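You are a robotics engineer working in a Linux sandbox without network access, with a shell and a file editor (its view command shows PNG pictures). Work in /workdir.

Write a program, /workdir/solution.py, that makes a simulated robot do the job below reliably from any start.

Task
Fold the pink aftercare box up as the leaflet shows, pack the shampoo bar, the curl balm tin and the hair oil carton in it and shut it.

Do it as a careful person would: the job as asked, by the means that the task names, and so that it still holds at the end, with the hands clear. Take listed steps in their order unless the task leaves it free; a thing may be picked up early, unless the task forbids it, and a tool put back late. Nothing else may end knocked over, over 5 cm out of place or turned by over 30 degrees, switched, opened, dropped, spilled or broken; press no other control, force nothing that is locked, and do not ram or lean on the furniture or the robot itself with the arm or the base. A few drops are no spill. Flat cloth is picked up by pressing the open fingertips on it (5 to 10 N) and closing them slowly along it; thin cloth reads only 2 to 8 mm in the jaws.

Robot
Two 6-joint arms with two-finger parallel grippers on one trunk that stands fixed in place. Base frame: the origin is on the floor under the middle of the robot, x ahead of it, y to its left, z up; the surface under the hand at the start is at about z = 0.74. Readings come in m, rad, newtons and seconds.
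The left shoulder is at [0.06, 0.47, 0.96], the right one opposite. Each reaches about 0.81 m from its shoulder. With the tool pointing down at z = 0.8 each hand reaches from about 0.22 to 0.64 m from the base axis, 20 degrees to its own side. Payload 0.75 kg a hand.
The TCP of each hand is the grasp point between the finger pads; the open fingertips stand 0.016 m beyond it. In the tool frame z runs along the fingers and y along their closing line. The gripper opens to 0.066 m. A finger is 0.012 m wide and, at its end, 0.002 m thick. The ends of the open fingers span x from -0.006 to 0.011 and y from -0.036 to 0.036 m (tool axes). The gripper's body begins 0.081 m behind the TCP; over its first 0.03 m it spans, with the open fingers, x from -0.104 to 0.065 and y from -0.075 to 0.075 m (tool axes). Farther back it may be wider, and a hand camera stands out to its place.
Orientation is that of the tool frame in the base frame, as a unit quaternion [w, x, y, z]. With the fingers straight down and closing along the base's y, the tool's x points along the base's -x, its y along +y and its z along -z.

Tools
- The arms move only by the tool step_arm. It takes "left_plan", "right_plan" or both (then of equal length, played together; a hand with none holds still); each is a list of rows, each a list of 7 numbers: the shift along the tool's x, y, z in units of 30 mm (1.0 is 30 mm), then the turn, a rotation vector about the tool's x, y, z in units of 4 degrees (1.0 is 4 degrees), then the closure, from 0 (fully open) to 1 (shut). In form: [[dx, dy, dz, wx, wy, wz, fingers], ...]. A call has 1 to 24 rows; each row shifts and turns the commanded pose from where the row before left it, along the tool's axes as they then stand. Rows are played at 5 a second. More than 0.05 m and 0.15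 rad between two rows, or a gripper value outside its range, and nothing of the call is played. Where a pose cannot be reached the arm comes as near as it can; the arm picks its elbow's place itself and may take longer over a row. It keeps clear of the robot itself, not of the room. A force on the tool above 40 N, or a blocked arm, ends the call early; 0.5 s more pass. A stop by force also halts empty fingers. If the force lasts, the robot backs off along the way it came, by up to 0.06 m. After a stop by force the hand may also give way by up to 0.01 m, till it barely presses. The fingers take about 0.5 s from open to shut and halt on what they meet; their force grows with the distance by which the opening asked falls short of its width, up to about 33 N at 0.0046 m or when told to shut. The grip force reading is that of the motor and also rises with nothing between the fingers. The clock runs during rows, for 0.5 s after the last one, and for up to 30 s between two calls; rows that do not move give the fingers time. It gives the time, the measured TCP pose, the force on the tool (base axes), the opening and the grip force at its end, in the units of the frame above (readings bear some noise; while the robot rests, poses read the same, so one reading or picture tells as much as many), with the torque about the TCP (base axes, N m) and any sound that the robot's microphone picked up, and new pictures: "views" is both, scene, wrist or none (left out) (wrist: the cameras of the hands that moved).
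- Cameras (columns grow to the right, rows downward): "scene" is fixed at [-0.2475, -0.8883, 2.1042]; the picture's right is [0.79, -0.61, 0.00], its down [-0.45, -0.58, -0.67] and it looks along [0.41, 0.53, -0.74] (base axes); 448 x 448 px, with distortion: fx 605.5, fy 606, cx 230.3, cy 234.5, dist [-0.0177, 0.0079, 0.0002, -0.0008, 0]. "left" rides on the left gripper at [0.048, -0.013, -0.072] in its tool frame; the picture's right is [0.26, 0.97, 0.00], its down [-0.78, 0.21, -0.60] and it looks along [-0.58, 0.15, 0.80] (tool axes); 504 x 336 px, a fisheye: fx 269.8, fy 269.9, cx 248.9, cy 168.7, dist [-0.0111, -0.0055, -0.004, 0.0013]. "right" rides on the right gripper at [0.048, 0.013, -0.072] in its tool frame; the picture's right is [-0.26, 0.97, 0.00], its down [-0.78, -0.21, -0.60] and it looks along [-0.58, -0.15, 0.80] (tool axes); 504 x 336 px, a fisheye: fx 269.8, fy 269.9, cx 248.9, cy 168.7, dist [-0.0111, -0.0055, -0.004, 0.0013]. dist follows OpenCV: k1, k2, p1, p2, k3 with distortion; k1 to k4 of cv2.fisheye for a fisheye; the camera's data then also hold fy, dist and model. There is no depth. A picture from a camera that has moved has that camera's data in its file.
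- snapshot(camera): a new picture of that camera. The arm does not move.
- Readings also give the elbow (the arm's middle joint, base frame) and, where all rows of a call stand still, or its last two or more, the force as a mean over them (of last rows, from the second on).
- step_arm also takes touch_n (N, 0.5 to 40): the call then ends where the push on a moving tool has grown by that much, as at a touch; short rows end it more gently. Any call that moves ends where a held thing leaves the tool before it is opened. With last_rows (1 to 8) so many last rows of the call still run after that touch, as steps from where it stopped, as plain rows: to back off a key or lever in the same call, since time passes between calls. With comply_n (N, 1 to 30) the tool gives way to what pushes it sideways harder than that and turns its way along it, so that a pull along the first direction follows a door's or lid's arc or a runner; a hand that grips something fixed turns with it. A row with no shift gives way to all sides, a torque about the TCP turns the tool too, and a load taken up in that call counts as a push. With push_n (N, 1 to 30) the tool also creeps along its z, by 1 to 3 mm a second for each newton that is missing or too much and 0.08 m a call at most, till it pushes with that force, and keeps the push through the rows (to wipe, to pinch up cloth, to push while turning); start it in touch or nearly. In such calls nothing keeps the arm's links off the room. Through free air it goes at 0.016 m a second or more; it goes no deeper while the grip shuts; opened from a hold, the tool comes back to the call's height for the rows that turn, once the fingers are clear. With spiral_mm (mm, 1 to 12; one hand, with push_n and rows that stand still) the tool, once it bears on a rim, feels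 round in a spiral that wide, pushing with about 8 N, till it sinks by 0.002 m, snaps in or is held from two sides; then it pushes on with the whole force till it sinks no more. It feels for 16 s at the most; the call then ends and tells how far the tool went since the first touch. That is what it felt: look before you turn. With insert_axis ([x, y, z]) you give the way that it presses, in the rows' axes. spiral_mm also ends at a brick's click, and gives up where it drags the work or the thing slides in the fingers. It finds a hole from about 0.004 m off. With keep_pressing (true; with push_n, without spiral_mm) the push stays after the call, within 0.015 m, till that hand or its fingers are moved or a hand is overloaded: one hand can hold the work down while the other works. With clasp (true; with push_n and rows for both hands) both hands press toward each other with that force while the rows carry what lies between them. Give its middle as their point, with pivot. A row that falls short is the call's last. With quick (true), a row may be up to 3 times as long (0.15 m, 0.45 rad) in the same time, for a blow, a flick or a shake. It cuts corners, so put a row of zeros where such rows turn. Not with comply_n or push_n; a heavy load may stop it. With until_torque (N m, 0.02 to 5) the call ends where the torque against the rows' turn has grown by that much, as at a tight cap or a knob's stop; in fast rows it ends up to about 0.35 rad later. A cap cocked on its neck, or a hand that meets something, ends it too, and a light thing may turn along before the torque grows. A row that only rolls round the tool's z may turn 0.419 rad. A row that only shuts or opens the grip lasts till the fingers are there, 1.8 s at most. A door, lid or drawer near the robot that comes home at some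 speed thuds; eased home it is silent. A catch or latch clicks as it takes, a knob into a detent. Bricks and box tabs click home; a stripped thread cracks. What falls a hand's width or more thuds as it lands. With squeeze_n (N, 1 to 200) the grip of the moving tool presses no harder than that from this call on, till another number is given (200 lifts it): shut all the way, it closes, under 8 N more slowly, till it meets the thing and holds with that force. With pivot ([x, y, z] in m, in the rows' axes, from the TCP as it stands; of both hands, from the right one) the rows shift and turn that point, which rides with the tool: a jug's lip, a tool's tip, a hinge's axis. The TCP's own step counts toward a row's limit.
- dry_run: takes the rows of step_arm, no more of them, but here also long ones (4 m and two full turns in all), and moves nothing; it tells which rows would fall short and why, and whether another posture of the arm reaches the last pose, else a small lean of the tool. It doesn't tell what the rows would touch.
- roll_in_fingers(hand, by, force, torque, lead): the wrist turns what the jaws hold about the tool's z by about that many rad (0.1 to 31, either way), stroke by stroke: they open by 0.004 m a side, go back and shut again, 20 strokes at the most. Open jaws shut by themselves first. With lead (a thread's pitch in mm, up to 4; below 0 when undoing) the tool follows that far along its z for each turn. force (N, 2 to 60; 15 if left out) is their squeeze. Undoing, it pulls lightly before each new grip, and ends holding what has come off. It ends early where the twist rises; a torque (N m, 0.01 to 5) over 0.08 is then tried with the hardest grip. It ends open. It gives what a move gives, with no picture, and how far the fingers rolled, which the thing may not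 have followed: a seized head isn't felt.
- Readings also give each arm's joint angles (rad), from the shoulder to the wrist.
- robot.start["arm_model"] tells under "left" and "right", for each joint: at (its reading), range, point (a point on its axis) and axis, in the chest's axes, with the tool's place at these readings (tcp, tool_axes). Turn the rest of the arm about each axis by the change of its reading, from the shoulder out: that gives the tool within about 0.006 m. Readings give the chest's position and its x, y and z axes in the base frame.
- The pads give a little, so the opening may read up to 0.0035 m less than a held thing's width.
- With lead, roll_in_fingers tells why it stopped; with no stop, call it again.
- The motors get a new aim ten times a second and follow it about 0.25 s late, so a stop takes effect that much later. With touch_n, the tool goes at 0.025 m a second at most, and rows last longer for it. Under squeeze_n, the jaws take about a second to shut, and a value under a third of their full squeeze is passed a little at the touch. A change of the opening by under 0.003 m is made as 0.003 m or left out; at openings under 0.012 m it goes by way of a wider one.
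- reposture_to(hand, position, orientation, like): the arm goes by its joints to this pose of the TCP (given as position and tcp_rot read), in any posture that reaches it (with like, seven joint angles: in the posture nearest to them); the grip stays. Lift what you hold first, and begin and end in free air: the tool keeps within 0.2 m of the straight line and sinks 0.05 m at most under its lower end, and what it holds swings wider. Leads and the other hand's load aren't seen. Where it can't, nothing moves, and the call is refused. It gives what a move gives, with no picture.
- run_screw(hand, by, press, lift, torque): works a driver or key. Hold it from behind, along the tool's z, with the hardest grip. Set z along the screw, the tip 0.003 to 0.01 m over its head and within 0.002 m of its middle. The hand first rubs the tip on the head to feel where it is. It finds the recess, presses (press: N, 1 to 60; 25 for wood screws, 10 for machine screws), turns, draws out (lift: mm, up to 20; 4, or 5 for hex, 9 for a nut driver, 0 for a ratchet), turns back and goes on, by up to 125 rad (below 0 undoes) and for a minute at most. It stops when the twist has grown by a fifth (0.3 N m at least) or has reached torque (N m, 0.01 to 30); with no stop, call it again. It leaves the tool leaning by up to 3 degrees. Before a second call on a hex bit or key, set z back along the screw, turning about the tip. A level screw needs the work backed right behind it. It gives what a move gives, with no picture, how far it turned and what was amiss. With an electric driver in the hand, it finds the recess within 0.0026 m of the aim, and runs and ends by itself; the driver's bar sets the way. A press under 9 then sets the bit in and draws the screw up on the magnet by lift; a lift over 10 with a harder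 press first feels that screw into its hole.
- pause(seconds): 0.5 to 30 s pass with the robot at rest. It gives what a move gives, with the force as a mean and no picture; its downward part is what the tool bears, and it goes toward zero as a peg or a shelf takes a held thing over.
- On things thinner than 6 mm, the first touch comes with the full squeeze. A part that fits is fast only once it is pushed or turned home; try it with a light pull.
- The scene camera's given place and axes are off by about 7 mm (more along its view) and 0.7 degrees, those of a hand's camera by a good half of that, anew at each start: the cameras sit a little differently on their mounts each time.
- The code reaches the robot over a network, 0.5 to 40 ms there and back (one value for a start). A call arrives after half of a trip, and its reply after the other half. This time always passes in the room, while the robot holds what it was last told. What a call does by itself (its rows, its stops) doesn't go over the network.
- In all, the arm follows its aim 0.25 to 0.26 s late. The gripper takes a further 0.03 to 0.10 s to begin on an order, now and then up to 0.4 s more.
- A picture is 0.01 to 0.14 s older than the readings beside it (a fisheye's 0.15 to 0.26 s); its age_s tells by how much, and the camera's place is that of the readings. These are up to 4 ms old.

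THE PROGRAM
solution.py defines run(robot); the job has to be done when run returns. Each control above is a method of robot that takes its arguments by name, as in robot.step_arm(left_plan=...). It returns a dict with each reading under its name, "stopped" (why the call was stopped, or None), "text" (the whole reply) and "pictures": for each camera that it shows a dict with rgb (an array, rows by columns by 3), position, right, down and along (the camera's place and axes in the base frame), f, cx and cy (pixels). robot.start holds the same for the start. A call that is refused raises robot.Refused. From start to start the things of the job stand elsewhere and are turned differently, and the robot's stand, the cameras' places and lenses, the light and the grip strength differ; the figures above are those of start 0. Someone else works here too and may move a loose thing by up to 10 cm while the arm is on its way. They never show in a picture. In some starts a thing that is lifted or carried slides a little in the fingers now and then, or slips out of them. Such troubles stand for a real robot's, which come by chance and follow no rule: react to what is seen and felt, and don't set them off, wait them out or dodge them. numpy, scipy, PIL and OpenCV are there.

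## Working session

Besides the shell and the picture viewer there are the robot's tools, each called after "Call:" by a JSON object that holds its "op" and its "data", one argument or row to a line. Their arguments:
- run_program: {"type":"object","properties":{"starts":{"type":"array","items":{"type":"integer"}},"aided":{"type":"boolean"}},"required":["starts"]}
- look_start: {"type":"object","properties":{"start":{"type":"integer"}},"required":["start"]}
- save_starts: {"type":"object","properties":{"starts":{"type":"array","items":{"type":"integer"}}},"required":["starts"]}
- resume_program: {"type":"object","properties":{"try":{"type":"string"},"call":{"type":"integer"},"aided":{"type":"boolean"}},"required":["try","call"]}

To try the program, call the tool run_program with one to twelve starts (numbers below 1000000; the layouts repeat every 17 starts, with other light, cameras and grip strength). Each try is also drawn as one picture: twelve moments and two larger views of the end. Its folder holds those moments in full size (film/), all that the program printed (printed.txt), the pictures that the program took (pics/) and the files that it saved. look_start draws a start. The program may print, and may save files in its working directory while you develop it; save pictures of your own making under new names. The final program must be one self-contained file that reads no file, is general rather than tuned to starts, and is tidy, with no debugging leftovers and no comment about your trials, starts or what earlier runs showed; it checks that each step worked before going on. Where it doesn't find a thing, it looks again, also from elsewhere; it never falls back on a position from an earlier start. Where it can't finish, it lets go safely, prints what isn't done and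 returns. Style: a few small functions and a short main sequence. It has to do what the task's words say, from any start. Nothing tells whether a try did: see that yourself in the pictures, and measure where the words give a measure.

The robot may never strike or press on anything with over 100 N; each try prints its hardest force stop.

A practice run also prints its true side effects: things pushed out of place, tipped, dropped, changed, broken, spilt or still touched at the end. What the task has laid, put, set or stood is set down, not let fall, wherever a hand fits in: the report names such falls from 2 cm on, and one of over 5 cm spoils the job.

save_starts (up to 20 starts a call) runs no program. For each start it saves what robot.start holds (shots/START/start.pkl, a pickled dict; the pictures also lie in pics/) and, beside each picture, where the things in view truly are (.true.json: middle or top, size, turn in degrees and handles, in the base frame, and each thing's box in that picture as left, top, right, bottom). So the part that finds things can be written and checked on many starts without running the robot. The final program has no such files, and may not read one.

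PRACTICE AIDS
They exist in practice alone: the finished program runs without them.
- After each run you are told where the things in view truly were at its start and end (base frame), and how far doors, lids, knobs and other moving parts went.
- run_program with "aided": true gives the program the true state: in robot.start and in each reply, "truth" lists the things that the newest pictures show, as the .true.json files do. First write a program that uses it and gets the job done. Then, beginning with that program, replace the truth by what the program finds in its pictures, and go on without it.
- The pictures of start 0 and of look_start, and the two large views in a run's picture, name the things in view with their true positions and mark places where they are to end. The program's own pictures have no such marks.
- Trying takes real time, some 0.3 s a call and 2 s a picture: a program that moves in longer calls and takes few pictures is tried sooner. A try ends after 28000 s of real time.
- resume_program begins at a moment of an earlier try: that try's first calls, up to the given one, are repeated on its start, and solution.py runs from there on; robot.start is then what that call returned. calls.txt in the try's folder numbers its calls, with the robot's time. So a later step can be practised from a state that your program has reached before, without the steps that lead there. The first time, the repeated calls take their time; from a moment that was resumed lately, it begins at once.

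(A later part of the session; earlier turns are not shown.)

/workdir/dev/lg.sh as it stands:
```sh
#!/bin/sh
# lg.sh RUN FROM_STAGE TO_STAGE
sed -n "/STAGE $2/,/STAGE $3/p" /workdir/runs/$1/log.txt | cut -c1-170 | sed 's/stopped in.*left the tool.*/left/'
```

Call:
{"op": "run_program", "data": {
  "starts": [39,45,46,47,49,50,35,41,53],
  "aided": true
}}

```text
start 39: the program ran to its end; ended at 1239 s after 717 calls; force stops 1, the hardest at 42 N; side effects: none; picture: runs/076_start39/film.png
truly, at the start (base frame, m): pink aftercare box middle [0.388, 0.106, 0.741], turned -8.0 degrees; shampoo bar middle [0.382, -0.155, 0.754], turned -147.0 degrees; pink aftercare box inside top [0.388, 0.107, 0.743], turned -8.0 degrees; curl balm tin middle [0.42, -0.223, 0.754], turned -159.0 degrees; hair oil carton middle [0.456, -0.286, 0.754], turned -154.0 degrees; goods tray middle [0.419, -0.22, 0.745], turned -151.0 degrees; pink aftercare box left front ear middle [0.269, 0.018, 0.741], turned to -0.0 degrees (shut 90.0, open 0.0); pink aftercare box left side middle [0.283, 0.12, 0.741], turned to -0.0 degrees (shut 90.0, open 0.0); pink aftercare box front wall middle [0.374, 0.005, 0.741], turned to -0.0 degrees (shut 90.0, open 0.0); pink aftercare box wall top middle [0.37, -0.022, 0.741], turned to -0.0 degrees (shut 90.0, open 0.0); pink aftercare box inner wall middle [0.367, -0.05, 0.741], turned to 0.0 degrees (shut 90.0, open 0.0); pink aftercare box left back ear middle [0.296, 0.22, 0.741], turned to 0.0 degrees (shut 90.0, open 0.0); pink aftercare box back wall middle [0.401, 0.206, 0.741], turned to -0.0 degrees (shut 90.0, open 0.0); pink aftercare box right front ear middle [0.479, -0.01, 0.741], turned to -0.0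 degrees (shut 90.0, open 0.0); pink aftercare box right side middle [0.493, 0.091, 0.741], turned to -0.0 degrees (shut 90.0, open 0.0); pink aftercare box right back ear middle [0.506, 0.191, 0.741], turned to 0.0 degrees (shut 90.0, open 0.0)
truly, at the end (base frame, m): pink aftercare box middle [0.368, 0.07, 0.741], turned -1.0 degrees; pink aftercare box inside top [0.368, 0.072, 0.743], turned -1.0 degrees; pink aftercare box back wall middle [0.369, 0.148, 0.766], turned to 87.6 degrees (shut 90.0, open 0.0); goods tray middle [0.419, -0.22, 0.745], turned -151.0 degrees; pink aftercare box lid middle [0.368, 0.077, 0.787], turned to 95.0 degrees (shut 90.0, open 0.0); pink aftercare box left lid wing middle [0.291, 0.076, 0.768], turned to 90.7 degrees (shut 90.0, open 0.0); pink aftercare box left side middle [0.286, 0.071, 0.766], turned to 89.7 degrees (shut 90.0, open 0.0); pink aftercare box right side middle [0.449, 0.069, 0.766], turned to 89.7 degrees (shut 90.0, open 0.0); pink aftercare box wall top middle [0.367, -0.004, 0.791], turned to 84.7 degrees (shut 90.0, open 0.0); pink aftercare box lid flap middle [0.367, 0.005, 0.764], turned to 84.7 degrees (shut 90.0, open 0.0); pink aftercare box inner wall middle [0.367, 0.0, 0.767], turned to 94.4 degrees (shut 90.0, open 0.0); pink aftercare box front wall middle [0.367, -0.007, 0.766], turned to 89.4 degrees (shut 90.0, open 0.0); box leaflet middle [0.688, 0.136, 0.873], turned -97.0 degrees
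truly, parts that move: pink aftercare box left front ear turns from 90 (shut) to 0 (open) degrees: -0 at the start, -25.8 to 161.4 on the way, 89.6 at the end; pink aftercare box left side turns from 90 (shut) to 0 (open) degrees: -0 at the start, -0 to 147.6 on the way, 89.7 at the end; pink aftercare box front wall turns from 90 (shut) to 0 (open) degrees: -0 at the start, -4.2 to 90.6 on the way, 89.4 at the end; pink aftercare box wall top turns from 90 (shut) to 0 (open) degrees: -0 at the start, -0.1 to 97.7 on the way, 84.7 at the end; pink aftercare box inner wall turns from 90 (shut) to 0 (open) degrees: 0 at the start, 0 to 110.9 on the way, 94.4 at the end; pink aftercare box left back ear turns from 90 (shut) to 0 (open) degrees: 0 at the start, -26.1 to 164 on the way, 89.6 at the end; pink aftercare box back wall turns from 90 (shut) to 0 (open) degrees: -0 at the start, -1.3 to 90.5 on the way, 87.6 at the end; pink aftercare box right front ear turns from 90 (shut) to 0 (open) degrees: -0 at the start, -22.5 to 160.3 on the way, 89.6 at the end
folding the left side - stopped in row 4 (left hand): the force on the tool passed its limit at 42 N (the readings are from after the stop); the commanded pose is now the measured one

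start 45: the program ran to its end; ended at 1212 s after 705 calls; force stops 0; side effects: none; picture: runs/076_start45/film.png
truly, at the start (base frame, m): pink aftercare box middle [0.423, 0.181, 0.741], turned 24.0 degrees; shampoo bar middle [0.478, -0.133, 0.754], turned 108.0 degrees; pink aftercare box inside top [0.423, 0.182, 0.743], turned 24.0 degrees; curl balm tin middle [0.403, -0.153, 0.754], turned 96.0 degrees; hair oil carton middle [0.332, -0.171, 0.754], turned 101.0 degrees; pink aftercare box left side middle [0.326, 0.138, 0.741], turned to -0.0 degrees (shut 90.0, open 0.0); pink aftercare box left front ear middle [0.367, 0.044, 0.741], turned to -0.0 degrees (shut 90.0, open 0.0); goods tray middle [0.405, -0.152, 0.745], turned 104.0 degrees; pink aftercare box front wall middle [0.464, 0.088, 0.741], turned to -0.0 degrees (shut 90.0, open 0.0); pink aftercare box wall top middle [0.475, 0.063, 0.741], turned to -0.0 degrees (shut 90.0, open 0.0); pink aftercare box left back ear middle [0.286, 0.231, 0.741], turned to 0.0 degrees (shut 90.0, open 0.0); pink aftercare box inner wall middle [0.486, 0.037, 0.741], turned to 0.0 degrees (shut 90.0, open 0.0); pink aftercare box back wall middle [0.383, 0.274, 0.741], turned to -0.0 degrees (shut 90.0, open 0.0); pink aftercare box right side middle [0.521, 0.224, 0.741], turned to -0.0 degrees (shut 90.0, open 0.0); pink aftercare box right front ear middle [0.562, 0.13, 0.741], turned to -0.0 degrees (shut 90.0, open 0.0); pink aftercare box left lid wing middle [0.255, 0.326, 0.741], turned to 0.0 degrees (shut 90.0, open 0.0)
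truly, at the end (base frame, m): pink aftercare box middle [0.383, 0.078, 0.741], turned 1.0 degrees; pink aftercare box inside top [0.383, 0.079, 0.743], turned 1.0 degrees; pink aftercare box back wall middle [0.382, 0.155, 0.766], turned to 87.6 degrees (shut 90.0, open 0.0); pink aftercare box lid middle [0.383, 0.085, 0.787], turned to 95.0 degrees (shut 90.0, open 0.0); goods tray middle [0.405, -0.152, 0.745], turned 104.0 degrees; pink aftercare box left lid wing middle [0.306, 0.082, 0.768], turned to 92.0 degrees (shut 90.0, open 0.0); pink aftercare box left side middle [0.301, 0.077, 0.766], turned to 89.7 degrees (shut 90.0, open 0.0); pink aftercare box right side middle [0.464, 0.079, 0.766], turned to 89.7 degrees (shut 90.0, open 0.0); pink aftercare box wall top middle [0.384, 0.004, 0.791], turned to 83.7 degrees (shut 90.0, open 0.0); box leaflet middle [0.701, 0.215, 0.873], turned -85.0 degrees; pink aftercare box inner wall middle [0.384, 0.008, 0.767], turned to 95.4 degrees (shut 90.0, open 0.0); pink aftercare box front wall middle [0.384, 0.001, 0.766], turned to 89.4 degrees (shut 90.0, open 0.0)
truly, parts that move: pink aftercare box left side turns from 90 (shut) to 0 (open) degrees: -0 at the start, -0 to 146.5 on the way, 89.7 at the end; pink aftercare box left front ear turns from 90 (shut) to 0 (open) degrees: -0 at the start, -22.5 to 161.9 on the way, 89.6 at the end; pink aftercare box front wall turns from 90 (shut) to 0 (open) degrees: -0 at the start, -4.2 to 90.6 on the way, 89.4 at the end; pink aftercare box wall top turns from 90 (shut) to 0 (open) degrees: -0 at the start, -0.1 to 97.6 on the way, 83.7 at the end; pink aftercare box left back ear turns from 90 (shut) to 0 (open) degrees: 0 at the start, -22.8 to 164.9 on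 the way, 89.5 at the end; pink aftercare box inner wall turns from 90 (shut) to 0 (open) degrees: 0 at the start, 0 to 111.1 on the way, 95.4 at the end; pink aftercare box back wall turns from 90 (shut) to 0 (open) degrees: -0 at the start, -1.3 to 90.5 on the way, 87.6 at the end; pink aftercare box right side turns from 90 (shut) to 0 (open) degrees: -0 at the start, -0 to 146.9 on the way, 89.7 at the end

start 46: the program ran to its end; ended at 1157 s after 675 calls; force stops 0; side effects: none; picture: runs/076_start46/film.png
truly, at the start (base frame, m): pink aftercare box middle [0.43, 0.19, 0.741], turned -2.0 degrees; shampoo bar middle [0.331, -0.158, 0.754], turned -97.0 degrees; pink aftercare box inside top [0.43, 0.192, 0.743], turned -2.0 degrees; curl balm tin middle [0.408, -0.174, 0.754], turned -109.0 degrees; hair oil carton middle [0.479, -0.188, 0.754], turned -104.0 degrees; pink aftercare box left front ear middle [0.32, 0.091, 0.741], turned to -0.0 degrees (shut 90.0, open 0.0); pink aftercare box left side middle [0.323, 0.194, 0.741], turned to -0.0 degrees (shut 90.0, open 0.0); pink aftercare box front wall middle [0.426, 0.089, 0.741], turned to -0.0 degrees (shut 90.0, open 0.0); pink aftercare box wall top middle [0.426, 0.061, 0.741], turned to -0.0 degrees (shut 90.0, open 0.0); pink aftercare box inner wall middle [0.425, 0.034, 0.741], turned to 0.0 degrees (shut 90.0, open 0.0); pink aftercare box left back ear middle [0.327, 0.294, 0.741], turned to 0.0 degrees (shut 90.0, open 0.0); goods tray middle [0.405, -0.173, 0.745], turned -101.0 degrees; pink aftercare box back wall middle [0.433, 0.292, 0.741], turned to -0.0 degrees (shut 90.0, open 0.0); pink aftercare box right front ear middle [0.532, 0.085,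 0.741], turned to -0.0 degrees (shut 90.0, open 0.0); pink aftercare box right side middle [0.536, 0.187, 0.741], turned to -0.0 degrees (shut 90.0, open 0.0); pink aftercare box left lid wing middle [0.34, 0.394, 0.741], turned to 0.0 degrees (shut 90.0, open 0.0)
truly, at the end (base frame, m): pink aftercare box middle [0.373, 0.071, 0.741], turned 1.0 degrees; pink aftercare box inside top [0.373, 0.073, 0.743], turned 1.0 degrees; pink aftercare box back wall middle [0.372, 0.149, 0.766], turned to 87.6 degrees (shut 90.0, open 0.0); goods tray middle [0.405, -0.173, 0.745], turned -101.0 degrees; pink aftercare box lid middle [0.373, 0.078, 0.787], turned to 95.0 degrees (shut 90.0, open 0.0); pink aftercare box left lid wing middle [0.296, 0.075, 0.768], turned to 90.7 degrees (shut 90.0, open 0.0); pink aftercare box left side middle [0.291, 0.07, 0.766], turned to 89.7 degrees (shut 90.0, open 0.0); pink aftercare box right side middle [0.454, 0.072, 0.766], turned to 89.7 degrees (shut 90.0, open 0.0); pink aftercare box wall top middle [0.374, -0.002, 0.791], turned to 79.5 degrees (shut 90.0, open 0.0); pink aftercare box inner wall middle [0.374, 0.002, 0.768], turned to 99.5 degrees (shut 90.0, open 0.0); pink aftercare box front wall middle [0.374, -0.006, 0.766], turned to 89.5 degrees (shut 90.0, open 0.0)
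truly, parts that move: pink aftercare box left front ear turns from 90 (shut) to 0 (open) degrees: -0 at the start, -5.9 to 162.3 on the way, 89.6 at the end; pink aftercare box left side turns from 90 (shut) to 0 (open) degrees: -0 at the start, -0 to 137.5 on the way, 89.7 at the end; pink aftercare box front wall turns from 90 (shut) to 0 (open) degrees: -0 at the start, -4.5 to 90.6 on the way, 89.5 at the end; pink aftercare box wall top turns from 90 (shut) to 0 (open) degrees: -0 at the start, -0.1 to 95.1 on the way, 79.5 at the end; pink aftercare box inner wall turns from 90 (shut) to 0 (open) degrees: 0 at the start, 0 to 110.8 on the way, 99.5 at the end; pink aftercare box left back ear turns from 90 (shut) to 0 (open) degrees: 0 at the start, -5.9 to 164.6 on the way, 89.7 at the end; pink aftercare box back wall turns from 90 (shut) to 0 (open) degrees: -0 at the start, -1.2 to 90.5 on the way, 87.6 at the end; pink aftercare box right front ear turns from 90 (shut) to 0 (open) degrees: -0 at the start, -24.3 to 161 on the way, 89.6 at the end

start 47: the program ran to its end; ended at 1197 s after 689 calls; force stops 1, the hardest at 40 N; side effects: none; picture: runs/076_start47/film.png
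truly, at the start (base frame, m): pink aftercare box middle [0.388, 0.112, 0.741], turned -11.0 degrees; shampoo bar middle [0.486, -0.225, 0.754], turned 117.0 degrees; pink aftercare box inside top [0.388, 0.114, 0.743], turned -11.0 degrees; curl balm tin middle [0.414, -0.256, 0.754], turned 105.0 degrees; hair oil carton middle [0.347, -0.285, 0.754], turned 110.0 degrees; goods tray middle [0.417, -0.254, 0.745], turned 113.0 degrees; pink aftercare box left side middle [0.284, 0.133, 0.741], turned to -0.0 degrees (shut 90.0, open 0.0); pink aftercare box front wall middle [0.368, 0.013, 0.741], turned to -0.0 degrees (shut 90.0, open 0.0); pink aftercare box left front ear middle [0.264, 0.032, 0.741], turned to -0.0 degrees (shut 90.0, open 0.0); pink aftercare box wall top middle [0.363, -0.014, 0.741], turned to -0.0 degrees (shut 90.0, open 0.0); pink aftercare box inner wall middle [0.357, -0.041, 0.741], turned to 0.0 degrees (shut 90.0, open 0.0); pink aftercare box back wall middle [0.407, 0.212, 0.741], turned to -0.0 degrees (shut 90.0, open 0.0); pink aftercare box left back ear middle [0.303, 0.232, 0.741], turned to 0.0 degrees (shut 90.0, open 0.0); pink aftercare box right side middle [0.492, 0.092, 0.741], turned to -0.0 degrees (shut 90.0, open 0.0); pink aftercare box right front ear middle [0.472, -0.009, 0.741], turned to -0.0 degrees (shut 90.0, open 0.0); pink aftercare box right back ear middle [0.511, 0.191, 0.741], turned to 0.0 degrees (shut 90.0, open 0.0)
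truly, at the end (base frame, m): pink aftercare box middle [0.367, 0.074, 0.741], turned 0.0 degrees; pink aftercare box inside top [0.366, 0.076, 0.743], turned 0.0 degrees; goods tray middle [0.417, -0.254, 0.745], turned 113.0 degrees; pink aftercare box back wall middle [0.366, 0.152, 0.766], turned to 87.6 degrees (shut 90.0, open 0.0); pink aftercare box lid middle [0.366, 0.081, 0.787], turned to 95.0 degrees (shut 90.0, open 0.0); pink aftercare box left lid wing middle [0.29, 0.079, 0.768], turned to 91.8 degrees (shut 90.0, open 0.0); pink aftercare box left side middle [0.285, 0.074, 0.766], turned to 89.7 degrees (shut 90.0, open 0.0); pink aftercare box right side middle [0.448, 0.075, 0.766], turned to 89.7 degrees (shut 90.0, open 0.0); pink aftercare box wall top middle [0.367, 0.001, 0.791], turned to 84.0 degrees (shut 90.0, open 0.0); pink aftercare box inner wall middle [0.367, 0.005, 0.767], turned to 95.1 degrees (shut 90.0, open 0.0); pink aftercare box front wall middle [0.367, -0.003, 0.766], turned to 89.4 degrees (shut 90.0, open 0.0); box leaflet middle [0.666, 0.11, 0.873], turned -85.0 degrees
truly, parts that move: pink aftercare box left side turns from 90 (shut) to 0 (open) degrees: -0 at the start, -0 to 149.9 on the way, 89.7 at the end; pink aftercare box front wall turns from 90 (shut) to 0 (open) degrees: -0 at the start, -4.3 to 90.7 on the way, 89.4 at the end; pink aftercare box left front ear turns from 90 (shut) to 0 (open) degrees: -0 at the start, -32.7 to 161.7 on the way, 89.6 at the end; pink aftercare box wall top turns from 90 (shut) to 0 (open) degrees: -0 at the start, -0.1 to 97.4 on the way, 84 at the end; pink aftercare box inner wall turns from 90 (shut) to 0 (open) degrees: 0 at the start, 0 to 110.4 on the way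, 95.1 at the end; pink aftercare box back wall turns from 90 (shut) to 0 (open) degrees: -0 at the start, -1.2 to 90.5 on the way, 87.6 at the end; pink aftercare box left back ear turns from 90 (shut) to 0 (open) degrees: 0 at the start, -33.2 to 165.3 on the way, 89.4 at the end; pink aftercare box right side turns from 90 (shut) to 0 (open) degrees: -0 at the start, -0 to 145.5 on the way, 89.7 at the end
folding the right side - stopped in row 1 (left hand): the force on the tool passed its limit at 40 N (the readings are from after the stop); the commanded pose is now the measured one

start 49: the program ran to its end; ended at 1214 s after 708 calls; force stops 0; side effects: none; picture: runs/076_start49/film.png
truly, at the start (base frame, m): pink aftercare box middle [0.446, 0.118, 0.741], turned -6.0 degrees; shampoo bar middle [0.405, -0.131, 0.754], turned 167.0 degrees; pink aftercare box inside top [0.446, 0.12, 0.743], turned -6.0 degrees; curl balm tin middle [0.382, -0.206, 0.754], turned 155.0 degrees; hair oil carton middle [0.36, -0.275, 0.754], turned 160.0 degrees; pink aftercare box left side middle [0.34, 0.129, 0.741], turned to -0.0 degrees (shut 90.0, open 0.0); pink aftercare box left front ear middle [0.33, 0.027, 0.741], turned to -0.0 degrees (shut 90.0, open 0.0); pink aftercare box left back ear middle [0.351, 0.229, 0.741], turned to 0.0 degrees (shut 90.0, open 0.0); pink aftercare box front wall middle [0.436, 0.017, 0.741], turned to -0.0 degrees (shut 90.0, open 0.0); pink aftercare box wall top middle [0.433, -0.01, 0.741], turned to -0.0 degrees (shut 90.0, open 0.0); goods tray middle [0.383, -0.203, 0.745], turned 163.0 degrees; pink aftercare box back wall middle [0.456, 0.219, 0.741], turned to -0.0 degrees (shut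 90.0, open 0.0); pink aftercare box inner wall middle [0.43, -0.038, 0.741], turned to 0.0 degrees (shut 90.0, open 0.0); pink aftercare box right side middle [0.552, 0.107, 0.741], turned to -0.0 degrees (shut 90.0, open 0.0); pink aftercare box right front ear middle [0.541, 0.005, 0.741], turned to -0.0 degrees (shut 90.0, open 0.0); pink aftercare box left lid wing middle [0.371, 0.327, 0.741], turned to 0.0 degrees (shut 90.0, open 0.0)
truly, at the end (base frame, m): pink aftercare box middle [0.368, 0.067, 0.741], turned 2.0 degrees; pink aftercare box inside top [0.368, 0.069, 0.743], turned 2.0 degrees; pink aftercare box back wall middle [0.366, 0.145, 0.766], turned to 87.6 degrees (shut 90.0, open 0.0); goods tray middle [0.383, -0.203, 0.745], turned 163.0 degrees; pink aftercare box lid middle [0.368, 0.074, 0.787], turned to 95.0 degrees (shut 90.0, open 0.0); pink aftercare box left side middle [0.287, 0.065, 0.766], turned to 89.7 degrees (shut 90.0, open 0.0); pink aftercare box right side middle [0.45, 0.07, 0.766], turned to 89.7 degrees (shut 90.0, open 0.0); pink aftercare box wall top middle [0.371, -0.006, 0.791], turned to 80.8 degrees (shut 90.0, open 0.0); pink aftercare box inner wall middle [0.37, -0.002, 0.767], turned to 98.2 degrees (shut 90.0, open 0.0); pink aftercare box front wall middle [0.371, -0.009, 0.766], turned to 89.5 degrees (shut 90.0, open 0.0)
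truly, parts that move: pink aftercare box left side turns from 90 (shut) to 0 (open) degrees: -0 at the start, -0 to 148.2 on the way, 89.7 at the end; pink aftercare box left front ear turns from 90 (shut) to 0 (open) degrees: -0 at the start, -27.4 to 161.2 on the way, 89.6 at the end; pink aftercare box left back ear turns from 90 (shut) to 0 (open) degrees: 0 at the start, -27.8 to 164.5 on the way, 89.7 at the end; pink aftercare box front wall turns from 90 (shut) to 0 (open) degrees: -0 at the start, -4.8 to 90.8 on the way, 89.5 at the end; pink aftercare box wall top turns from 90 (shut) to 0 (open) degrees: -0 at the start, -0.1 to 97.5 on the way, 80.8 at the end; pink aftercare box back wall turns from 90 (shut) to 0 (open) degrees: -0 at the start, -1.3 to 90.5 on the way, 87.6 at the end; pink aftercare box inner wall turns from 90 (shut) to 0 (open) degrees: 0 at the start, 0 to 110.4 on the way, 98.2 at the end; pink aftercare box right side turns from 90 (shut) to 0 (open) degrees: -0 at the start, -0 to 145.1 on the way, 89.7 at the end

start 50: the program ran to its end; ended at 1194 s after 699 calls; force stops 0; side effects: none; picture: runs/076_start50/film.png
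truly, at the start (base frame, m): pink aftercare box middle [0.406, 0.212, 0.741], turned -2.0 degrees; shampoo bar middle [0.45, -0.126, 0.754], turned 93.0 degrees; pink aftercare box inside top [0.406, 0.214, 0.743], turned -2.0 degrees; curl balm tin middle [0.372, -0.125, 0.754], turned 81.0 degrees; hair oil carton middle [0.299, -0.124, 0.754], turned 86.0 degrees; pink aftercare box left side middle [0.299, 0.215, 0.741], turned to -0.0 degrees (shut 90.0, open 0.0); pink aftercare box back wall middle [0.408, 0.313, 0.741], turned to -0.0 degrees (shut 90.0, open 0.0); pink aftercare box left back ear middle [0.302, 0.316, 0.741], turned to 0.0 degrees (shut 90.0, open 0.0); pink aftercare box front wall middle [0.403, 0.111, 0.741], turned to -0.0 degrees (shut 90.0, open 0.0); pink aftercare box left front ear middle [0.297, 0.112, 0.741], turned to -0.0 degrees (shut 90.0, open 0.0); pink aftercare box wall top middle [0.402, 0.083, 0.741], turned to -0.0 degrees (shut 90.0, open 0.0); pink aftercare box right side middle [0.512, 0.209, 0.741], turned to -0.0 degrees (shut 90.0, open 0.0); pink aftercare box inner wall middle [0.401, 0.055, 0.741], turned to 0.0 degrees (shut 90.0, open 0.0); goods tray middle [0.375, -0.125, 0.745], turned 89.0 degrees; pink aftercare box right back ear middle [0.514, 0.31, 0.741], turned to 0.0 degrees (shut 90.0, open 0.0); pink aftercare box right front ear middle [0.509, 0.107, 0.741], turned to -0.0 degrees (shut 90.0, open 0.0)
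truly, at the end (base frame, m): pink aftercare box middle [0.371, 0.078, 0.741], turned 0.0 degrees; pink aftercare box back wall middle [0.371, 0.156, 0.766], turned to 87.7 degrees (shut 90.0, open 0.0); pink aftercare box lid middle [0.371, 0.085, 0.787], turned to 95.0 degrees (shut 90.0, open 0.0); pink aftercare box left lid wing middle [0.295, 0.083, 0.768], turned to 92.5 degrees (shut 90.0, open 0.0); pink aftercare box left side middle [0.29, 0.078, 0.766], turned to 89.7 degrees (shut 90.0, open 0.0); goods tray middle [0.375, -0.125, 0.745], turned 89.0 degrees; pink aftercare box right side middle [0.453, 0.079, 0.766], turned to 89.7 degrees (shut 90.0, open 0.0); pink aftercare box wall top middle [0.372, 0.005, 0.791], turned to 81.9 degrees (shut 90.0, open 0.0); box leaflet middle [0.684, 0.19, 0.873], turned -101.0 degrees; pink aftercare box inner wall middle [0.372, 0.009, 0.767], turned to 97.2 degrees (shut 90.0, open 0.0); pink aftercare box front wall middle [0.372, 0.002, 0.766], turned to 89.5 degrees (shut 90.0, open 0.0)
truly, parts that move: pink aftercare box left side turns from 90 (shut) to 0 (open) degrees: -0 at the start, -0 to 150.4 on the way, 89.7 at the end; pink aftercare box back wall turns from 90 (shut) to 0 (open) degrees: -0 at the start, -1.2 to 90.5 on the way, 87.7 at the end; pink aftercare box left back ear turns from 90 (shut) to 0 (open) degrees: 0 at the start, -35 to 164.6 on the way, 90.3 at the end; pink aftercare box front wall turns from 90 (shut) to 0 (open) degrees: -0 at the start, -4.7 to 90.6 on the way, 89.5 at the end; pink aftercare box left front ear turns from 90 (shut) to 0 (open) degrees: -0 at the start, -34.5 to 161.9 on the way, 89.6 at the end; pink aftercare box wall top turns from 90 (shut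) to 0 (open) degrees: -0 at the start, -0.1 to 97.7 on the way, 81.9 at the end; pink aftercare box right side turns from 90 (shut) to 0 (open) degrees: -0 at the start, -0 to 147.5 on the way, 89.7 at the end; pink aftercare box inner wall turns from 90 (shut) to 0 (open) degrees: 0 at the start, 0 to 110 on the way, 97.2 at the end

start 35: the program ran to its end; ended at 1336 s after 780 calls; force stops 1, the hardest at 40 N; side effects: none; picture: runs/076_start35/film.png
truly, at the start (base frame, m): pink aftercare box middle [0.371, 0.029, 0.741], turned 13.0 degrees; shampoo bar middle [0.289, -0.333, 0.754], turned -64.0 degrees; pink aftercare box inside top [0.37, 0.031, 0.743], turned 13.0 degrees; curl balm tin middle [0.361, -0.303, 0.754], turned -76.0 degrees; hair oil carton middle [0.429, -0.276, 0.754], turned -71.0 degrees; pink aftercare box left side middle [0.267, 0.005, 0.741], turned to -0.0 degrees (shut 90.0, open 0.0); pink aftercare box left front ear middle [0.291, -0.094, 0.741], turned to -0.0 degrees (shut 90.0, open 0.0); pink aftercare box left back ear middle [0.245, 0.103, 0.741], turned to 0.0 degrees (shut 90.0, open 0.0); pink aftercare box front wall middle [0.394, -0.069, 0.741], turned to -0.0 degrees (shut 90.0, open 0.0); pink aftercare box wall top middle [0.4, -0.096, 0.741], turned to -0.0 degrees (shut 90.0, open 0.0); pink aftercare box back wall middle [0.348, 0.128, 0.741], turned to -0.0 degrees (shut 90.0, open 0.0); pink aftercare box inner wall middle [0.406, -0.123, 0.741], turned to 0.0 degrees (shut 90.0, open 0.0); pink aftercare box right side middle [0.474, 0.053, 0.741], turned to -0.0 degrees (shut 90.0, open 0.0); pink aftercare box right front ear middle [0.497, -0.046, 0.741], turned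 to -0.0 degrees (shut 90.0, open 0.0); pink aftercare box left lid wing middle [0.232, 0.203, 0.741], turned to 0.0 degrees (shut 90.0, open 0.0); pink aftercare box right back ear middle [0.451, 0.152, 0.741], turned to 0.0 degrees (shut 90.0, open 0.0)
truly, at the end (base frame, m): pink aftercare box middle [0.376, 0.076, 0.741], turned 0.0 degrees; pink aftercare box inside top [0.376, 0.078, 0.743], turned 0.0 degrees; goods tray middle [0.358, -0.304, 0.745], turned -68.0 degrees; pink aftercare box back wall middle [0.376, 0.154, 0.766], turned to 87.6 degrees (shut 90.0, open 0.0); pink aftercare box lid middle [0.376, 0.083, 0.787], turned to 95.0 degrees (shut 90.0, open 0.0); pink aftercare box left lid wing middle [0.299, 0.081, 0.768], turned to 90.4 degrees (shut 90.0, open 0.0); pink aftercare box left side middle [0.294, 0.076, 0.766], turned to 89.7 degrees (shut 90.0, open 0.0); pink aftercare box right side middle [0.457, 0.076, 0.766], turned to 89.7 degrees (shut 90.0, open 0.0); pink aftercare box wall top middle [0.375, 0.002, 0.791], turned to 80.5 degrees (shut 90.0, open 0.0); pink aftercare box inner wall middle [0.375, 0.006, 0.767], turned to 98.6 degrees (shut 90.0, open 0.0); pink aftercare box front wall middle [0.375, -0.001, 0.766], turned to 89.5 degrees (shut 90.0, open 0.0)
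truly, parts that move: pink aftercare box left side turns from 90 (shut) to 0 (open) degrees: -0 at the start, -0 to 138.4 on the way, 89.7 at the end; pink aftercare box left front ear turns from 90 (shut) to 0 (open) degrees: -0 at the start, -8.1 to 162.7 on the way, 89.6 at the end; pink aftercare box left back ear turns from 90 (shut) to 0 (open) degrees: 0 at the start, -8 to 165 on the way, 89.7 at the end; pink aftercare box front wall turns from 90 (shut) to 0 (open) degrees: -0 at the start, -3.8 to 91.3 on the way, 89.5 at the end; pink aftercare box wall top turns from 90 (shut) to 0 (open) degrees: -0 at the start, -0.2 to 97.4 on the way, 80.5 at the end; pink aftercare box back wall turns from 90 (shut) to 0 (open) degrees: -0 at the start, -1.3 to 90.5 on the way, 87.6 at the end; pink aftercare box inner wall turns from 90 (shut) to 0 (open) degrees: 0 at the start, 0 to 110.4 on the way, 98.6 at the end; pink aftercare box right side turns from 90 (shut) to 0 (open) degrees: -0 at the start, -0 to 140.9 on the way, 89.7 at the end
folding the left side - stopped in row 5 (left hand): the force on the tool passed its limit at 40 N (the readings are from after the stop); the commanded pose is now the measured one
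packing the shampoo bar - it has slipped out of the fingers
packing the curl balm tin - it is no longer where it was

start 41: the program ran to its end; ended at 1270 s after 741 calls; force stops 0; side effects: none; picture: runs/076_start41/film.png
truly, at the start (base frame, m): pink aftercare box middle [0.379, 0.065, 0.741], turned 5.0 degrees; shampoo bar middle [0.49, -0.268, 0.754], turned 107.0 degrees; pink aftercare box inside top [0.379, 0.067, 0.743], turned 5.0 degrees; curl balm tin middle [0.414, -0.286, 0.754], turned 95.0 degrees; hair oil carton middle [0.343, -0.302, 0.754], turned 100.0 degrees; goods tray middle [0.417, -0.285, 0.745], turned 103.0 degrees; pink aftercare box left side middle [0.273, 0.056, 0.741], turned to -0.0 degrees (shut 90.0, open 0.0); pink aftercare box left back ear middle [0.265, 0.156, 0.741], turned to 0.0 degrees (shut 90.0, open 0.0); pink aftercare box left front ear middle [0.283, -0.046, 0.741], turned to -0.0 degrees (shut 90.0, open 0.0); pink aftercare box back wall middle [0.37, 0.166, 0.741], turned to -0.0 degrees (shut 90.0, open 0.0); pink aftercare box front wall middle [0.388, -0.036, 0.741], turned to -0.0 degrees (shut 90.0, open 0.0); pink aftercare box wall top middle [0.391, -0.064, 0.741], turned to -0.0 degrees (shut 90.0, open 0.0); pink aftercare box inner wall middle [0.393, -0.091, 0.741], turned to 0.0 degrees (shut 90.0, open 0.0); pink aftercare box right side middle [0.485, 0.075, 0.741], turned to -0.0 degrees (shut 90.0, open 0.0); pink aftercare box left lid wing middle [0.266, 0.256, 0.741], turned to 0.0 degrees (shut 90.0, open 0.0); pink aftercare box lid middle [0.362, 0.262, 0.741], turned to 0.0 degrees (shut 90.0, open 0.0)
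truly, at the end (base frame, m): pink aftercare box middle [0.37, 0.054, 0.741], turned 1.0 degrees; goods tray middle [0.417, -0.285, 0.745], turned 103.0 degrees; pink aftercare box back wall middle [0.369, 0.131, 0.766], turned to 87.7 degrees (shut 90.0, open 0.0); pink aftercare box lid middle [0.37, 0.061, 0.787], turned to 94.9 degrees (shut 90.0, open 0.0); pink aftercare box left lid wing middle [0.294, 0.057, 0.768], turned to 92.9 degrees (shut 90.0, open 0.0); pink aftercare box left side middle [0.288, 0.052, 0.766], turned to 89.7 degrees (shut 90.0, open 0.0); pink aftercare box right side middle [0.451, 0.055, 0.766], turned to 89.7 degrees (shut 90.0, open 0.0); pink aftercare box wall top middle [0.371, -0.02, 0.791], turned to 85.0 degrees (shut 90.0, open 0.0); pink aftercare box inner wall middle [0.371, -0.016, 0.767], turned to 94.1 degrees (shut 90.0, open 0.0); pink aftercare box front wall middle [0.371, -0.023, 0.766], turned to 89.4 degrees (shut 90.0, open 0.0); box leaflet middle [0.681, 0.088, 0.873], turned -79.0 degrees
truly, parts that move: pink aftercare box left side turns from 90 (shut) to 0 (open) degrees: -0 at the start, -0 to 148.7 on the way, 89.7 at the end; pink aftercare box left back ear turns from 90 (shut) to 0 (open) degrees: 0 at the start, -28.8 to 163.9 on the way, 90.3 at the end; pink aftercare box left front ear turns from 90 (shut) to 0 (open) degrees: -0 at the start, -28.3 to 161.9 on the way, 89.6 at the end; pink aftercare box back wall turns from 90 (shut) to 0 (open) degrees: -0 at the start, -1.2 to 90.5 on the way, 87.7 at the end; pink aftercare box front wall turns from 90 (shut) to 0 (open) degrees: -0 at the start, -4.5 to 90.7 on the way, 89.4 at the end; pink aftercare box wall top turns from 90 (shut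) to 0 (open) degrees: -0 at the start, -0.1 to 97.5 on the way, 85 at the end; pink aftercare box inner wall turns from 90 (shut) to 0 (open) degrees: 0 at the start, 0 to 111.1 on the way, 94.1 at the end; pink aftercare box right side turns from 90 (shut) to 0 (open) degrees: -0 at the start, -0 to 146.9 on the way, 89.7 at the end

start 53: the program ran to its end; ended at 1253 s after 736 calls; force stops 0; side effects: none; picture: runs/076_start53/film.png
truly, at the start (base frame, m): pink aftercare box middle [0.447, 0.147, 0.741], turned -11.0 degrees; shampoo bar middle [0.525, -0.175, 0.754], turned 98.0 degrees; pink aftercare box inside top [0.448, 0.148, 0.743], turned -11.0 degrees; curl balm tin middle [0.447, -0.181, 0.754], turned 86.0 degrees; hair oil carton middle [0.374, -0.186, 0.754], turned 91.0 degrees; goods tray middle [0.45, -0.181, 0.745], turned 94.0 degrees; pink aftercare box inner wall middle [0.418, -0.007, 0.741], turned to 0.0 degrees (shut 90.0, open 0.0); pink aftercare box left side middle [0.343, 0.167, 0.741], turned to -0.0 degrees (shut 90.0, open 0.0); pink aftercare box wall top middle [0.423, 0.02, 0.741], turned to -0.0 degrees (shut 90.0, open 0.0); pink aftercare box left front ear middle [0.324, 0.066, 0.741], turned to -0.0 degrees (shut 90.0, open 0.0); pink aftercare box front wall middle [0.428, 0.047, 0.741], turned to -0.0 degrees (shut 90.0, open 0.0); pink aftercare box left back ear middle [0.363, 0.266, 0.741], turned to 0.0 degrees (shut 90.0, open 0.0); pink aftercare box back wall middle [0.467, 0.246, 0.741], turned to -0.0 degrees (shut 90.0, open 0.0); pink aftercare box right front ear middle [0.532, 0.026, 0.741], turned to -0.0 degrees (shut 90.0, open 0.0); pink aftercare box right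 side middle [0.552, 0.127, 0.741], turned to -0.0 degrees (shut 90.0, open 0.0); pink aftercare box left lid wing middle [0.392, 0.362, 0.741], turned to 0.0 degrees (shut 90.0, open 0.0)
truly, at the end (base frame, m): pink aftercare box middle [0.375, 0.079, 0.741], turned -2.0 degrees; pink aftercare box inside top [0.375, 0.081, 0.743], turned -2.0 degrees; pink aftercare box back wall middle [0.377, 0.157, 0.766], turned to 87.6 degrees (shut 90.0, open 0.0); pink aftercare box lid middle [0.375, 0.086, 0.787], turned to 95.0 degrees (shut 90.0, open 0.0); goods tray middle [0.45, -0.181, 0.745], turned 94.0 degrees; pink aftercare box left lid wing middle [0.299, 0.086, 0.768], turned to 92.4 degrees (shut 90.0, open 0.0); pink aftercare box left side middle [0.293, 0.082, 0.766], turned to 89.7 degrees (shut 90.0, open 0.0); pink aftercare box right side middle [0.456, 0.077, 0.766], turned to 89.7 degrees (shut 90.0, open 0.0); pink aftercare box wall top middle [0.373, 0.006, 0.791], turned to 79.7 degrees (shut 90.0, open 0.0); pink aftercare box inner wall middle [0.373, 0.01, 0.768], turned to 99.4 degrees (shut 90.0, open 0.0); pink aftercare box front wall middle [0.373, 0.002, 0.766], turned to 89.5 degrees (shut 90.0, open 0.0); box leaflet middle [0.752, 0.185, 0.873], turned -77.0 degrees
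truly, parts that move: pink aftercare box inner wall turns from 90 (shut) to 0 (open) degrees: 0 at the start, 0 to 108 on the way, 99.4 at the end; pink aftercare box left side turns from 90 (shut) to 0 (open) degrees: -0 at the start, -0 to 145.8 on the way, 89.7 at the end; pink aftercare box wall top turns from 90 (shut) to 0 (open) degrees: -0 at the start, -0.1 to 97.4 on the way, 79.7 at the end; pink aftercare box left front ear turns from 90 (shut) to 0 (open) degrees: -0 at the start, -20.4 to 162.6 on the way, 89.6 at the end; pink aftercare box front wall turns from 90 (shut) to 0 (open) degrees: -0 at the start, -4.3 to 90.6 on the way, 89.5 at the end; pink aftercare box left back ear turns from 90 (shut) to 0 (open) degrees: 0 at the start, -20.7 to 164.7 on the way, 89.5 at the end; pink aftercare box back wall turns from 90 (shut) to 0 (open) degrees: -0 at the start, -1.3 to 90.5 on the way, 87.6 at the end; pink aftercare box right front ear turns from 90 (shut) to 0 (open) degrees: -0 at the start, -26.2 to 159.7 on the way, 89.6 at the end
packing the hair oil carton - it is no longer where it was
```

```bash
cd /workdir; for s in 39 47 35; do echo == $s; grep -B9 -A3 "passed its limit" runs/076_start$s/log.txt | grep -v PRINT | cut -c1-150; done
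```

```text
== 39
   175 l jaws 34 13 54,0,14 e11,-0,8 w 15.0 g 6.9 F7,-2,14 (370 163 0 y-1 t0) rsi:142 rfe:-11 rbe:-11
  178 l flat 53,0,13 e10,0,6 w 15.3 g 7.7 F8,-5,16 (369 163 0 y-1 t0) rsi:146 rfe:-21 rbe:-22
   180 l jaws 34 19 50,0,11 e4,0,3 w 20.4 g 5.5 F3,-2,12 (368 164 0 y-1 t0)
  182 l off 70,-1,61 e0,-1,-3 w 63.6 g 0.1 F0,-0,-3 (365 162 1 y-1 t0) rsi:86 rfe:-7 rbe:-7
187 LOOK t308 q0.87 (367 166 -1) err 0 -0 -0.2 rsi:85 rfe:-7 rbe:-7 peak 25
  189 l glance 0.68 of 63 by -0 0 
  194 l carried 82,1,27 e1,1,-1 w 2.0 g 16.9 F-6,5,2 (388 166 3 y0 t1) rsi:89
199 LOOK t330 q0.88 (390 169 0) err 0 -1 -0.2 peak 8
  201 l glance 0.72 of 94 by -1 -1 
205 STOP stopped in row 4 (left hand): the force on the tool passed its limit at 42 N (the readings are from after the 
   207 l jaws -1 66 -105,-1,4 e-1,-1,2 w 66.0 g 0.0 F-3,4,6 (388 166 0 y0 t0) rsi:86
  209 l off -103,-2,67 e2,-2,3 w 66.0 g 0.0 F-0,-0,-2 (387 166 1 y0 t0)
217 LOOK t353 q0.88 (389 169 0) err 1 -1 -0.3 lsi:0 peak 13
  219 l glance 0.73 of 93 by -1 -1 
   225 l caught -102,1,3 e3,1,1 w 56.4 g 16.3 F-1,3,26 (387 165 0 y0 t0)
== 47
   110 l rock 44 92,0,22 e2,-0,1 w 50.1 g 5.8 F6,-4,18 (378 168 0 y-1 t0) rsi:56
111 STOP stopped in row 1 (left hand): the held thing left the tool; the commanded pose is now the measured one
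   114 l jaws 44 49 91,1,21 e2,1,1 w 47.7 g 0.1 F-0,0,12 (372 169 0 y-2 t0) rsi:25
   117 l caught 98,-1,3 e-6,-1,-0 w 48.4 g 2.7 F-4,1,29 (371 170 1 y-2 t0) rsi:22
   118 l rock 16 95,0,10 e1,-0,1 w 43.3 g 5.6 F3,-2,24 (371 170 0 y-2 t0) rsi:37
   119 l rock 30 92,-1,15 e2,-1,2 w 42.7 g 7.9 F3,-2,27 (371 170 0 y-2 t0) rsi:52
   120 l rock 42 89,-1,19 e2,-1,2 w 42.3 g 7.9 F5,-2,21 (371 170 0 y-2 t0) rsi:64
   121 l jaws 42 32 89,-1,19 e5,-1,5 w 42.1 g 7.8 F6,-3,22 (371 170 0 y-2 t0)
   123 l jaws 42 46 89,0,20 e-0,-0,1 w 44.7 g 0.1 F2,-1,11 (370 170 0 y-2 t0) rsi:58
127 STOP stopped in row 1 (left hand): the force on the tool passed its limit at 40 N (the readings are from after the 
   129 l jaws 0 59 100,-2,4 e-1,-2,1 w 60.3 g 2.5 F1,-1,10 (369 171 0 y-2 t0) rsi:32
  131 l off 109,-2,73 e4,-2,9 w 65.9 g 0.1 F1,-1,-3 (370 170 0 y-2 t0)
139 LOOK t234 q0.89 (372 167 -2) err -1 -0 0.6 rsi:30 peak 29
  141 l glance 0.98 of 53 by 0 -1 
   147 l caught 95,0,4 e-4,0,0 w 57.0 g 7.6 F-4,3,24 (371 170 0 y-2 t0)
== 35
  222 l carried 82,2,28 e0,2,-1 w 2.1 g 17.4 F-5,4,1 (390 177 1 y0 t0) rsi:89
227 LOOK t376 q0.89 (389 172 -0) err -1 -1 0.2 peak 9
  229 l glance 0.79 of 128 by 1 -1 
   236 l caught -102,0,3 e3,-0,1 w 56.5 g 16.4 F-0,2,22 (389 176 0 y0 t0) rsi:83
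   237 l rock 14 -100,0,11 e-1,0,1 w 55.4 g 13.0 F-6,5,22 (389 176 0 y0 t0) lsi:19
   238 l rock 2 -102,0,5 e-2,-0,1 w 56.3 g 15.2 F-4,4,25 (389 176 0 y0 t0) lsi:5
   239 l jaws -1 62 -105,-1,3 e-2,-1,1 w 61.1 g 0.0 F-3,1,23 (393 176 0 y0 t0)
   243 l caught -101,-1,3 e2,-1,1 w 52.1 g 0.0 F-0,1,17 (393 176 0 y0 t0)
   244 l rock 16 -99,-2,11 e-3,-2,1 w 50.4 g 8.4 F-5,3,16 (393 176 0 y0 t0) lsi:23
245 STOP stopped in row 5 (left hand): the force on the tool passed its limit at 40 N (the readings are from after the 
   247 l jaws 32 48 -94,-1,17 e-1,-1,1 w 47.9 g 0.1 F-4,3,7 (398 176 0 y1 t0) lsi:14
  249 l off -103,-2,69 e2,-2,5 w 65.9 g 0.1 F-1,1,-3 (400 176 1 y1 t0)
257 LOOK t426 q0.91 (400 171 1) err -0 -1 0.2 lsi:14 peak 31
  259 l glance 0.76 of 120 by 1 -2 
   265 l caught -101,1,5 e2,1,1 w 55.4 g 8.2 F-2,4,16 (400 175 0 y1 t0)
```

```bash
cd /workdir; for s in 39 45 46 47 49 50 35 41 53; do echo == $s; dev/lg.sh 076_start$s pack shut | grep -E "GOOD|PRINT" | awk '/PRINT/ || ($0 ~ /frame -?[0-9]+ -?[0-9]?[0-9] /)' | cut -c1-110; done
```

```text
== 39
635 GOOD shampoo bar box frame -27 -19 88 true -25 -20 z12 90 tilt 0
657 GOOD curl balm tin box frame -21 40 179 true -19 40 z12 12 tilt 0
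679 GOOD hair oil carton box frame 38 -2 89 true 38 -2 z12 89 tilt 0
== 45
623 GOOD shampoo bar box frame -29 -22 88 true -27 -22 z12 89 tilt 0
645 GOOD curl balm tin box frame -20 43 0 true -19 42 z12 86 tilt 0
667 GOOD hair oil carton box frame 37 0 88 true 38 0 z12 89 tilt 0
== 46
593 GOOD shampoo bar box frame -28 -23 89 true -27 -23 z12 90 tilt 0
615 GOOD curl balm tin box frame -19 43 179 true -18 44 z12 58 tilt 0
637 GOOD hair oil carton box frame 38 -1 89 true 38 0 z12 90 tilt 0
== 47
608 GOOD shampoo bar box frame -28 -24 89 true -26 -22 z12 90 tilt 0
630 GOOD curl balm tin box frame -21 40 179 true -21 40 z12 96 tilt 0
652 GOOD hair oil carton box frame 37 -1 90 true 37 -1 z12 89 tilt 0
== 49
626 GOOD shampoo bar box frame -26 -23 88 true -25 -22 z12 90 tilt 0
648 GOOD curl balm tin box frame -20 44 178 true -19 44 z12 145 tilt 0
670 GOOD hair oil carton box frame 37 0 87 true 39 1 z12 90 tilt 0
== 50
618 GOOD shampoo bar box frame -28 -24 89 true -27 -25 z12 90 tilt 0
640 GOOD curl balm tin box frame -22 41 179 true -21 39 z12 72 tilt 0
662 GOOD hair oil carton box frame 36 -3 87 true 37 -3 z12 90 tilt 0
== 35
661 PRINT packing the shampoo bar - it has slipped out of the fingers
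688 GOOD shampoo bar box frame -30 -24 89 true -27 -23 z12 90 tilt 0
693 PRINT packing the curl balm tin - it is no longer where it was
720 GOOD curl balm tin box frame -21 42 0 true -18 42 z12 90 tilt 0
742 GOOD hair oil carton box frame 36 0 88 true 37 0 z12 89 tilt 0
== 41
660 GOOD shampoo bar box frame -27 -22 87 true -27 -23 z12 90 tilt 0
682 GOOD curl balm tin box frame -24 40 177 true -22 39 z12 87 tilt 0
704 GOOD hair oil carton box frame 38 2 88 true 40 2 z12 90 tilt 0
== 53
644 GOOD shampoo bar box frame -29 -22 89 true -28 -21 z12 90 tilt 0
666 GOOD curl balm tin box frame -21 40 1 true -18 41 z12 76 tilt 0
671 PRINT packing the hair oil carton - it is no longer where it was
698 GOOD hair oil carton box frame 38 1 87 true 39 0 z12 89 tilt 0
```

```bash
cd /workdir; for s in 46 41 53 39; do echo == $s; dev/lg.sh 076_start$s fold_front fold_lid | sed -n '/curl -28/,$p' | cut -c1-130; done
```

```text
== 46
  418 r curl -28 12 -53,-64,17 e-3,1,3 w 32.9 g 1.1 F-3,-5,4 (372 71 0 y-1 t0) iw:59
  419 r curl -26 6 -52,-63,13 e-2,3,4 w 30.3 g 0.8 F-3,-7,3 (372 71 0 y-1 t0) wt:95
  420 r rub (3,) -52,-72,14 e-2,1,4 w 8.5 g 23.4 F-1,-2,-4 (372 71 1 y-1 t0) lsi:88 fw:90 wt:69 iw:111
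  425 l press 59,-73,56 e-1,-1,1 w 0.0 g 23.4 F-7,4,18 (372 72 1 y0 t1)
426 KEY heard click, click
  426 r rub (-4, 4) -51,-73,13 e-1,0,3 w 8.5 g 24.6 F-5,-10,3 (372 71 0 y0 t0) wt:80 iw:101
  428 r off -52,-50,83 e-2,1,1 w 65.9 g 0.1 F1,3,-3 (371 72 1 y0 t0)
434 LOOK t734 q0.94 (371 74 1) err 2 -1 0.1 fw:89 peak 19
434 STAGE fold_lid t734 real 846
== 41
  481 r curl -28 12 -51,-63,16 e-1,2,2 w 33.2 g 1.2 F-4,-6,5 (372 64 0 y-1 t0) iw:51
  482 r curl -26 6 -51,-62,13 e-1,3,5 w 30.4 g 0.7 F-3,-6,5 (372 64 0 y-1 t0) fw:89 iw:55
  483 r rub (3,) -51,-73,11 e-1,0,2 w 8.8 g 22.9 F1,3,1 (372 63 1 y-1 t0) rsi:89 lsi:89 fw:90 wt:69 iw:111
  488 l press 58,-75,55 e-2,-2,-0 w 0.0 g 18.3 F6,-7,15 (373 64 1 y-1 t0)
  489 r rub (-4, 4) -51,-72,11 e-1,1,1 w 8.6 g 26.2 F-3,-6,-0 (372 64 0 y-1 t0) wt:78 iw:102
  490 l press 58,-74,53 e-2,-1,-2 w 0.0 g 18.5 F4,-7,23 (372 64 0 y-1 t0)
491 KEY heard click, click
  491 r rub (-4, 4) -50,-73,10 e-0,0,-0 w 8.6 g 26.1 F-4,-5,-1 (372 64 0 y0 t0) wt:87 iw:94
  493 r off -50,-53,79 e-0,-2,-2 w 65.9 g 0.1 F1,-0,-3 (368 67 1 y0 t0)
500 LOOK t848 q0.95 (368 74 2) err 1 -1 0.5 fw:88 wt:79[86] iw:99[93] peak 25
500 STAGE fold_lid t848 real 963
== 53
  468 r curl -28 12 -50,-63,18 e0,2,4 w 33.2 g 1.0 F-3,-4,5 (369 76 0 y-1 t0) iw:48
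  469 r curl -26 6 -50,-64,14 e0,2,6 w 28.8 g 3.1 F-6,-10,6 (369 76 0 y-1 t0) iw:56
  470 r rub (3,) -49,-71,15 e1,2,5 w 8.4 g 32.8 F3,8,-1 (370 77 0 y-1 t0) lsi:88 fw:90 wt:72 iw:108
  475 l press 60,-70,54 e0,2,-1 w 0.0 g 23.4 F-5,4,19 (370 77 1 y-1 t0)
476 KEY heard click, click
  476 r rub (-4, 4) -48,-71,14 e2,2,4 w 8.4 g 33.2 F-5,-9,3 (371 77 0 y-2 t0) wt:80 iw:101
  478 r off -49,-51,81 e1,1,-1 w 66.0 g 0.0 F-1,0,-3 (369 79 1 y-2 t0)
484 LOOK t814 q0.95 (373 76 -1) err 1 -1 0.6 fw:89 peak 22
484 STAGE fold_lid t814 real 938
== 39
  456 r curl -28 12 -51,-63,16 e-1,2,1 w 33.0 g 1.1 F-2,-5,4 (368 68 0 y-1 t0) iw:51
  457 r curl -26 6 -50,-64,13 e-0,2,4 w 30.6 g 2.3 F-5,-8,6 (368 68 0 y-1 t0) iw:55
  458 r rub (3,) -50,-73,14 e0,0,4 w 8.5 g 23.5 F1,1,-2 (368 69 0 y-1 t0) fw:90 wt:69 iw:111
  463 l press 59,-74,54 e-1,-1,-1 w 0.0 g 26.1 F-1,-2,19 (368 70 1 y-1 t0)
  464 r rub (-4, 4) -49,-72,13 e1,1,3 w 8.5 g 24.0 F-3,-7,4 (368 70 0 y-1 t0) wt:78 iw:103
  465 l press 59,-74,54 e-1,-1,-1 w 0.0 g 25.9 F-5,1,27 (368 70 0 y-1 t0)
466 KEY heard click, click
  466 r rub (-4, 4) -49,-72,12 e1,1,2 w 8.5 g 23.5 F-4,-7,3 (368 70 0 y-1 t0) wt:86 iw:94
  468 r off -50,-51,79 e0,0,-3 w 65.6 g 0.0 F1,-0,-4 (365 73 1 y0 t0)
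475 LOOK t808 q0.93 (369 76 1) err 2 -1 -0.1 fw:89 wt:79[85] iw:99[94] peak 28
475 STAGE fold_lid t808 real 923
```

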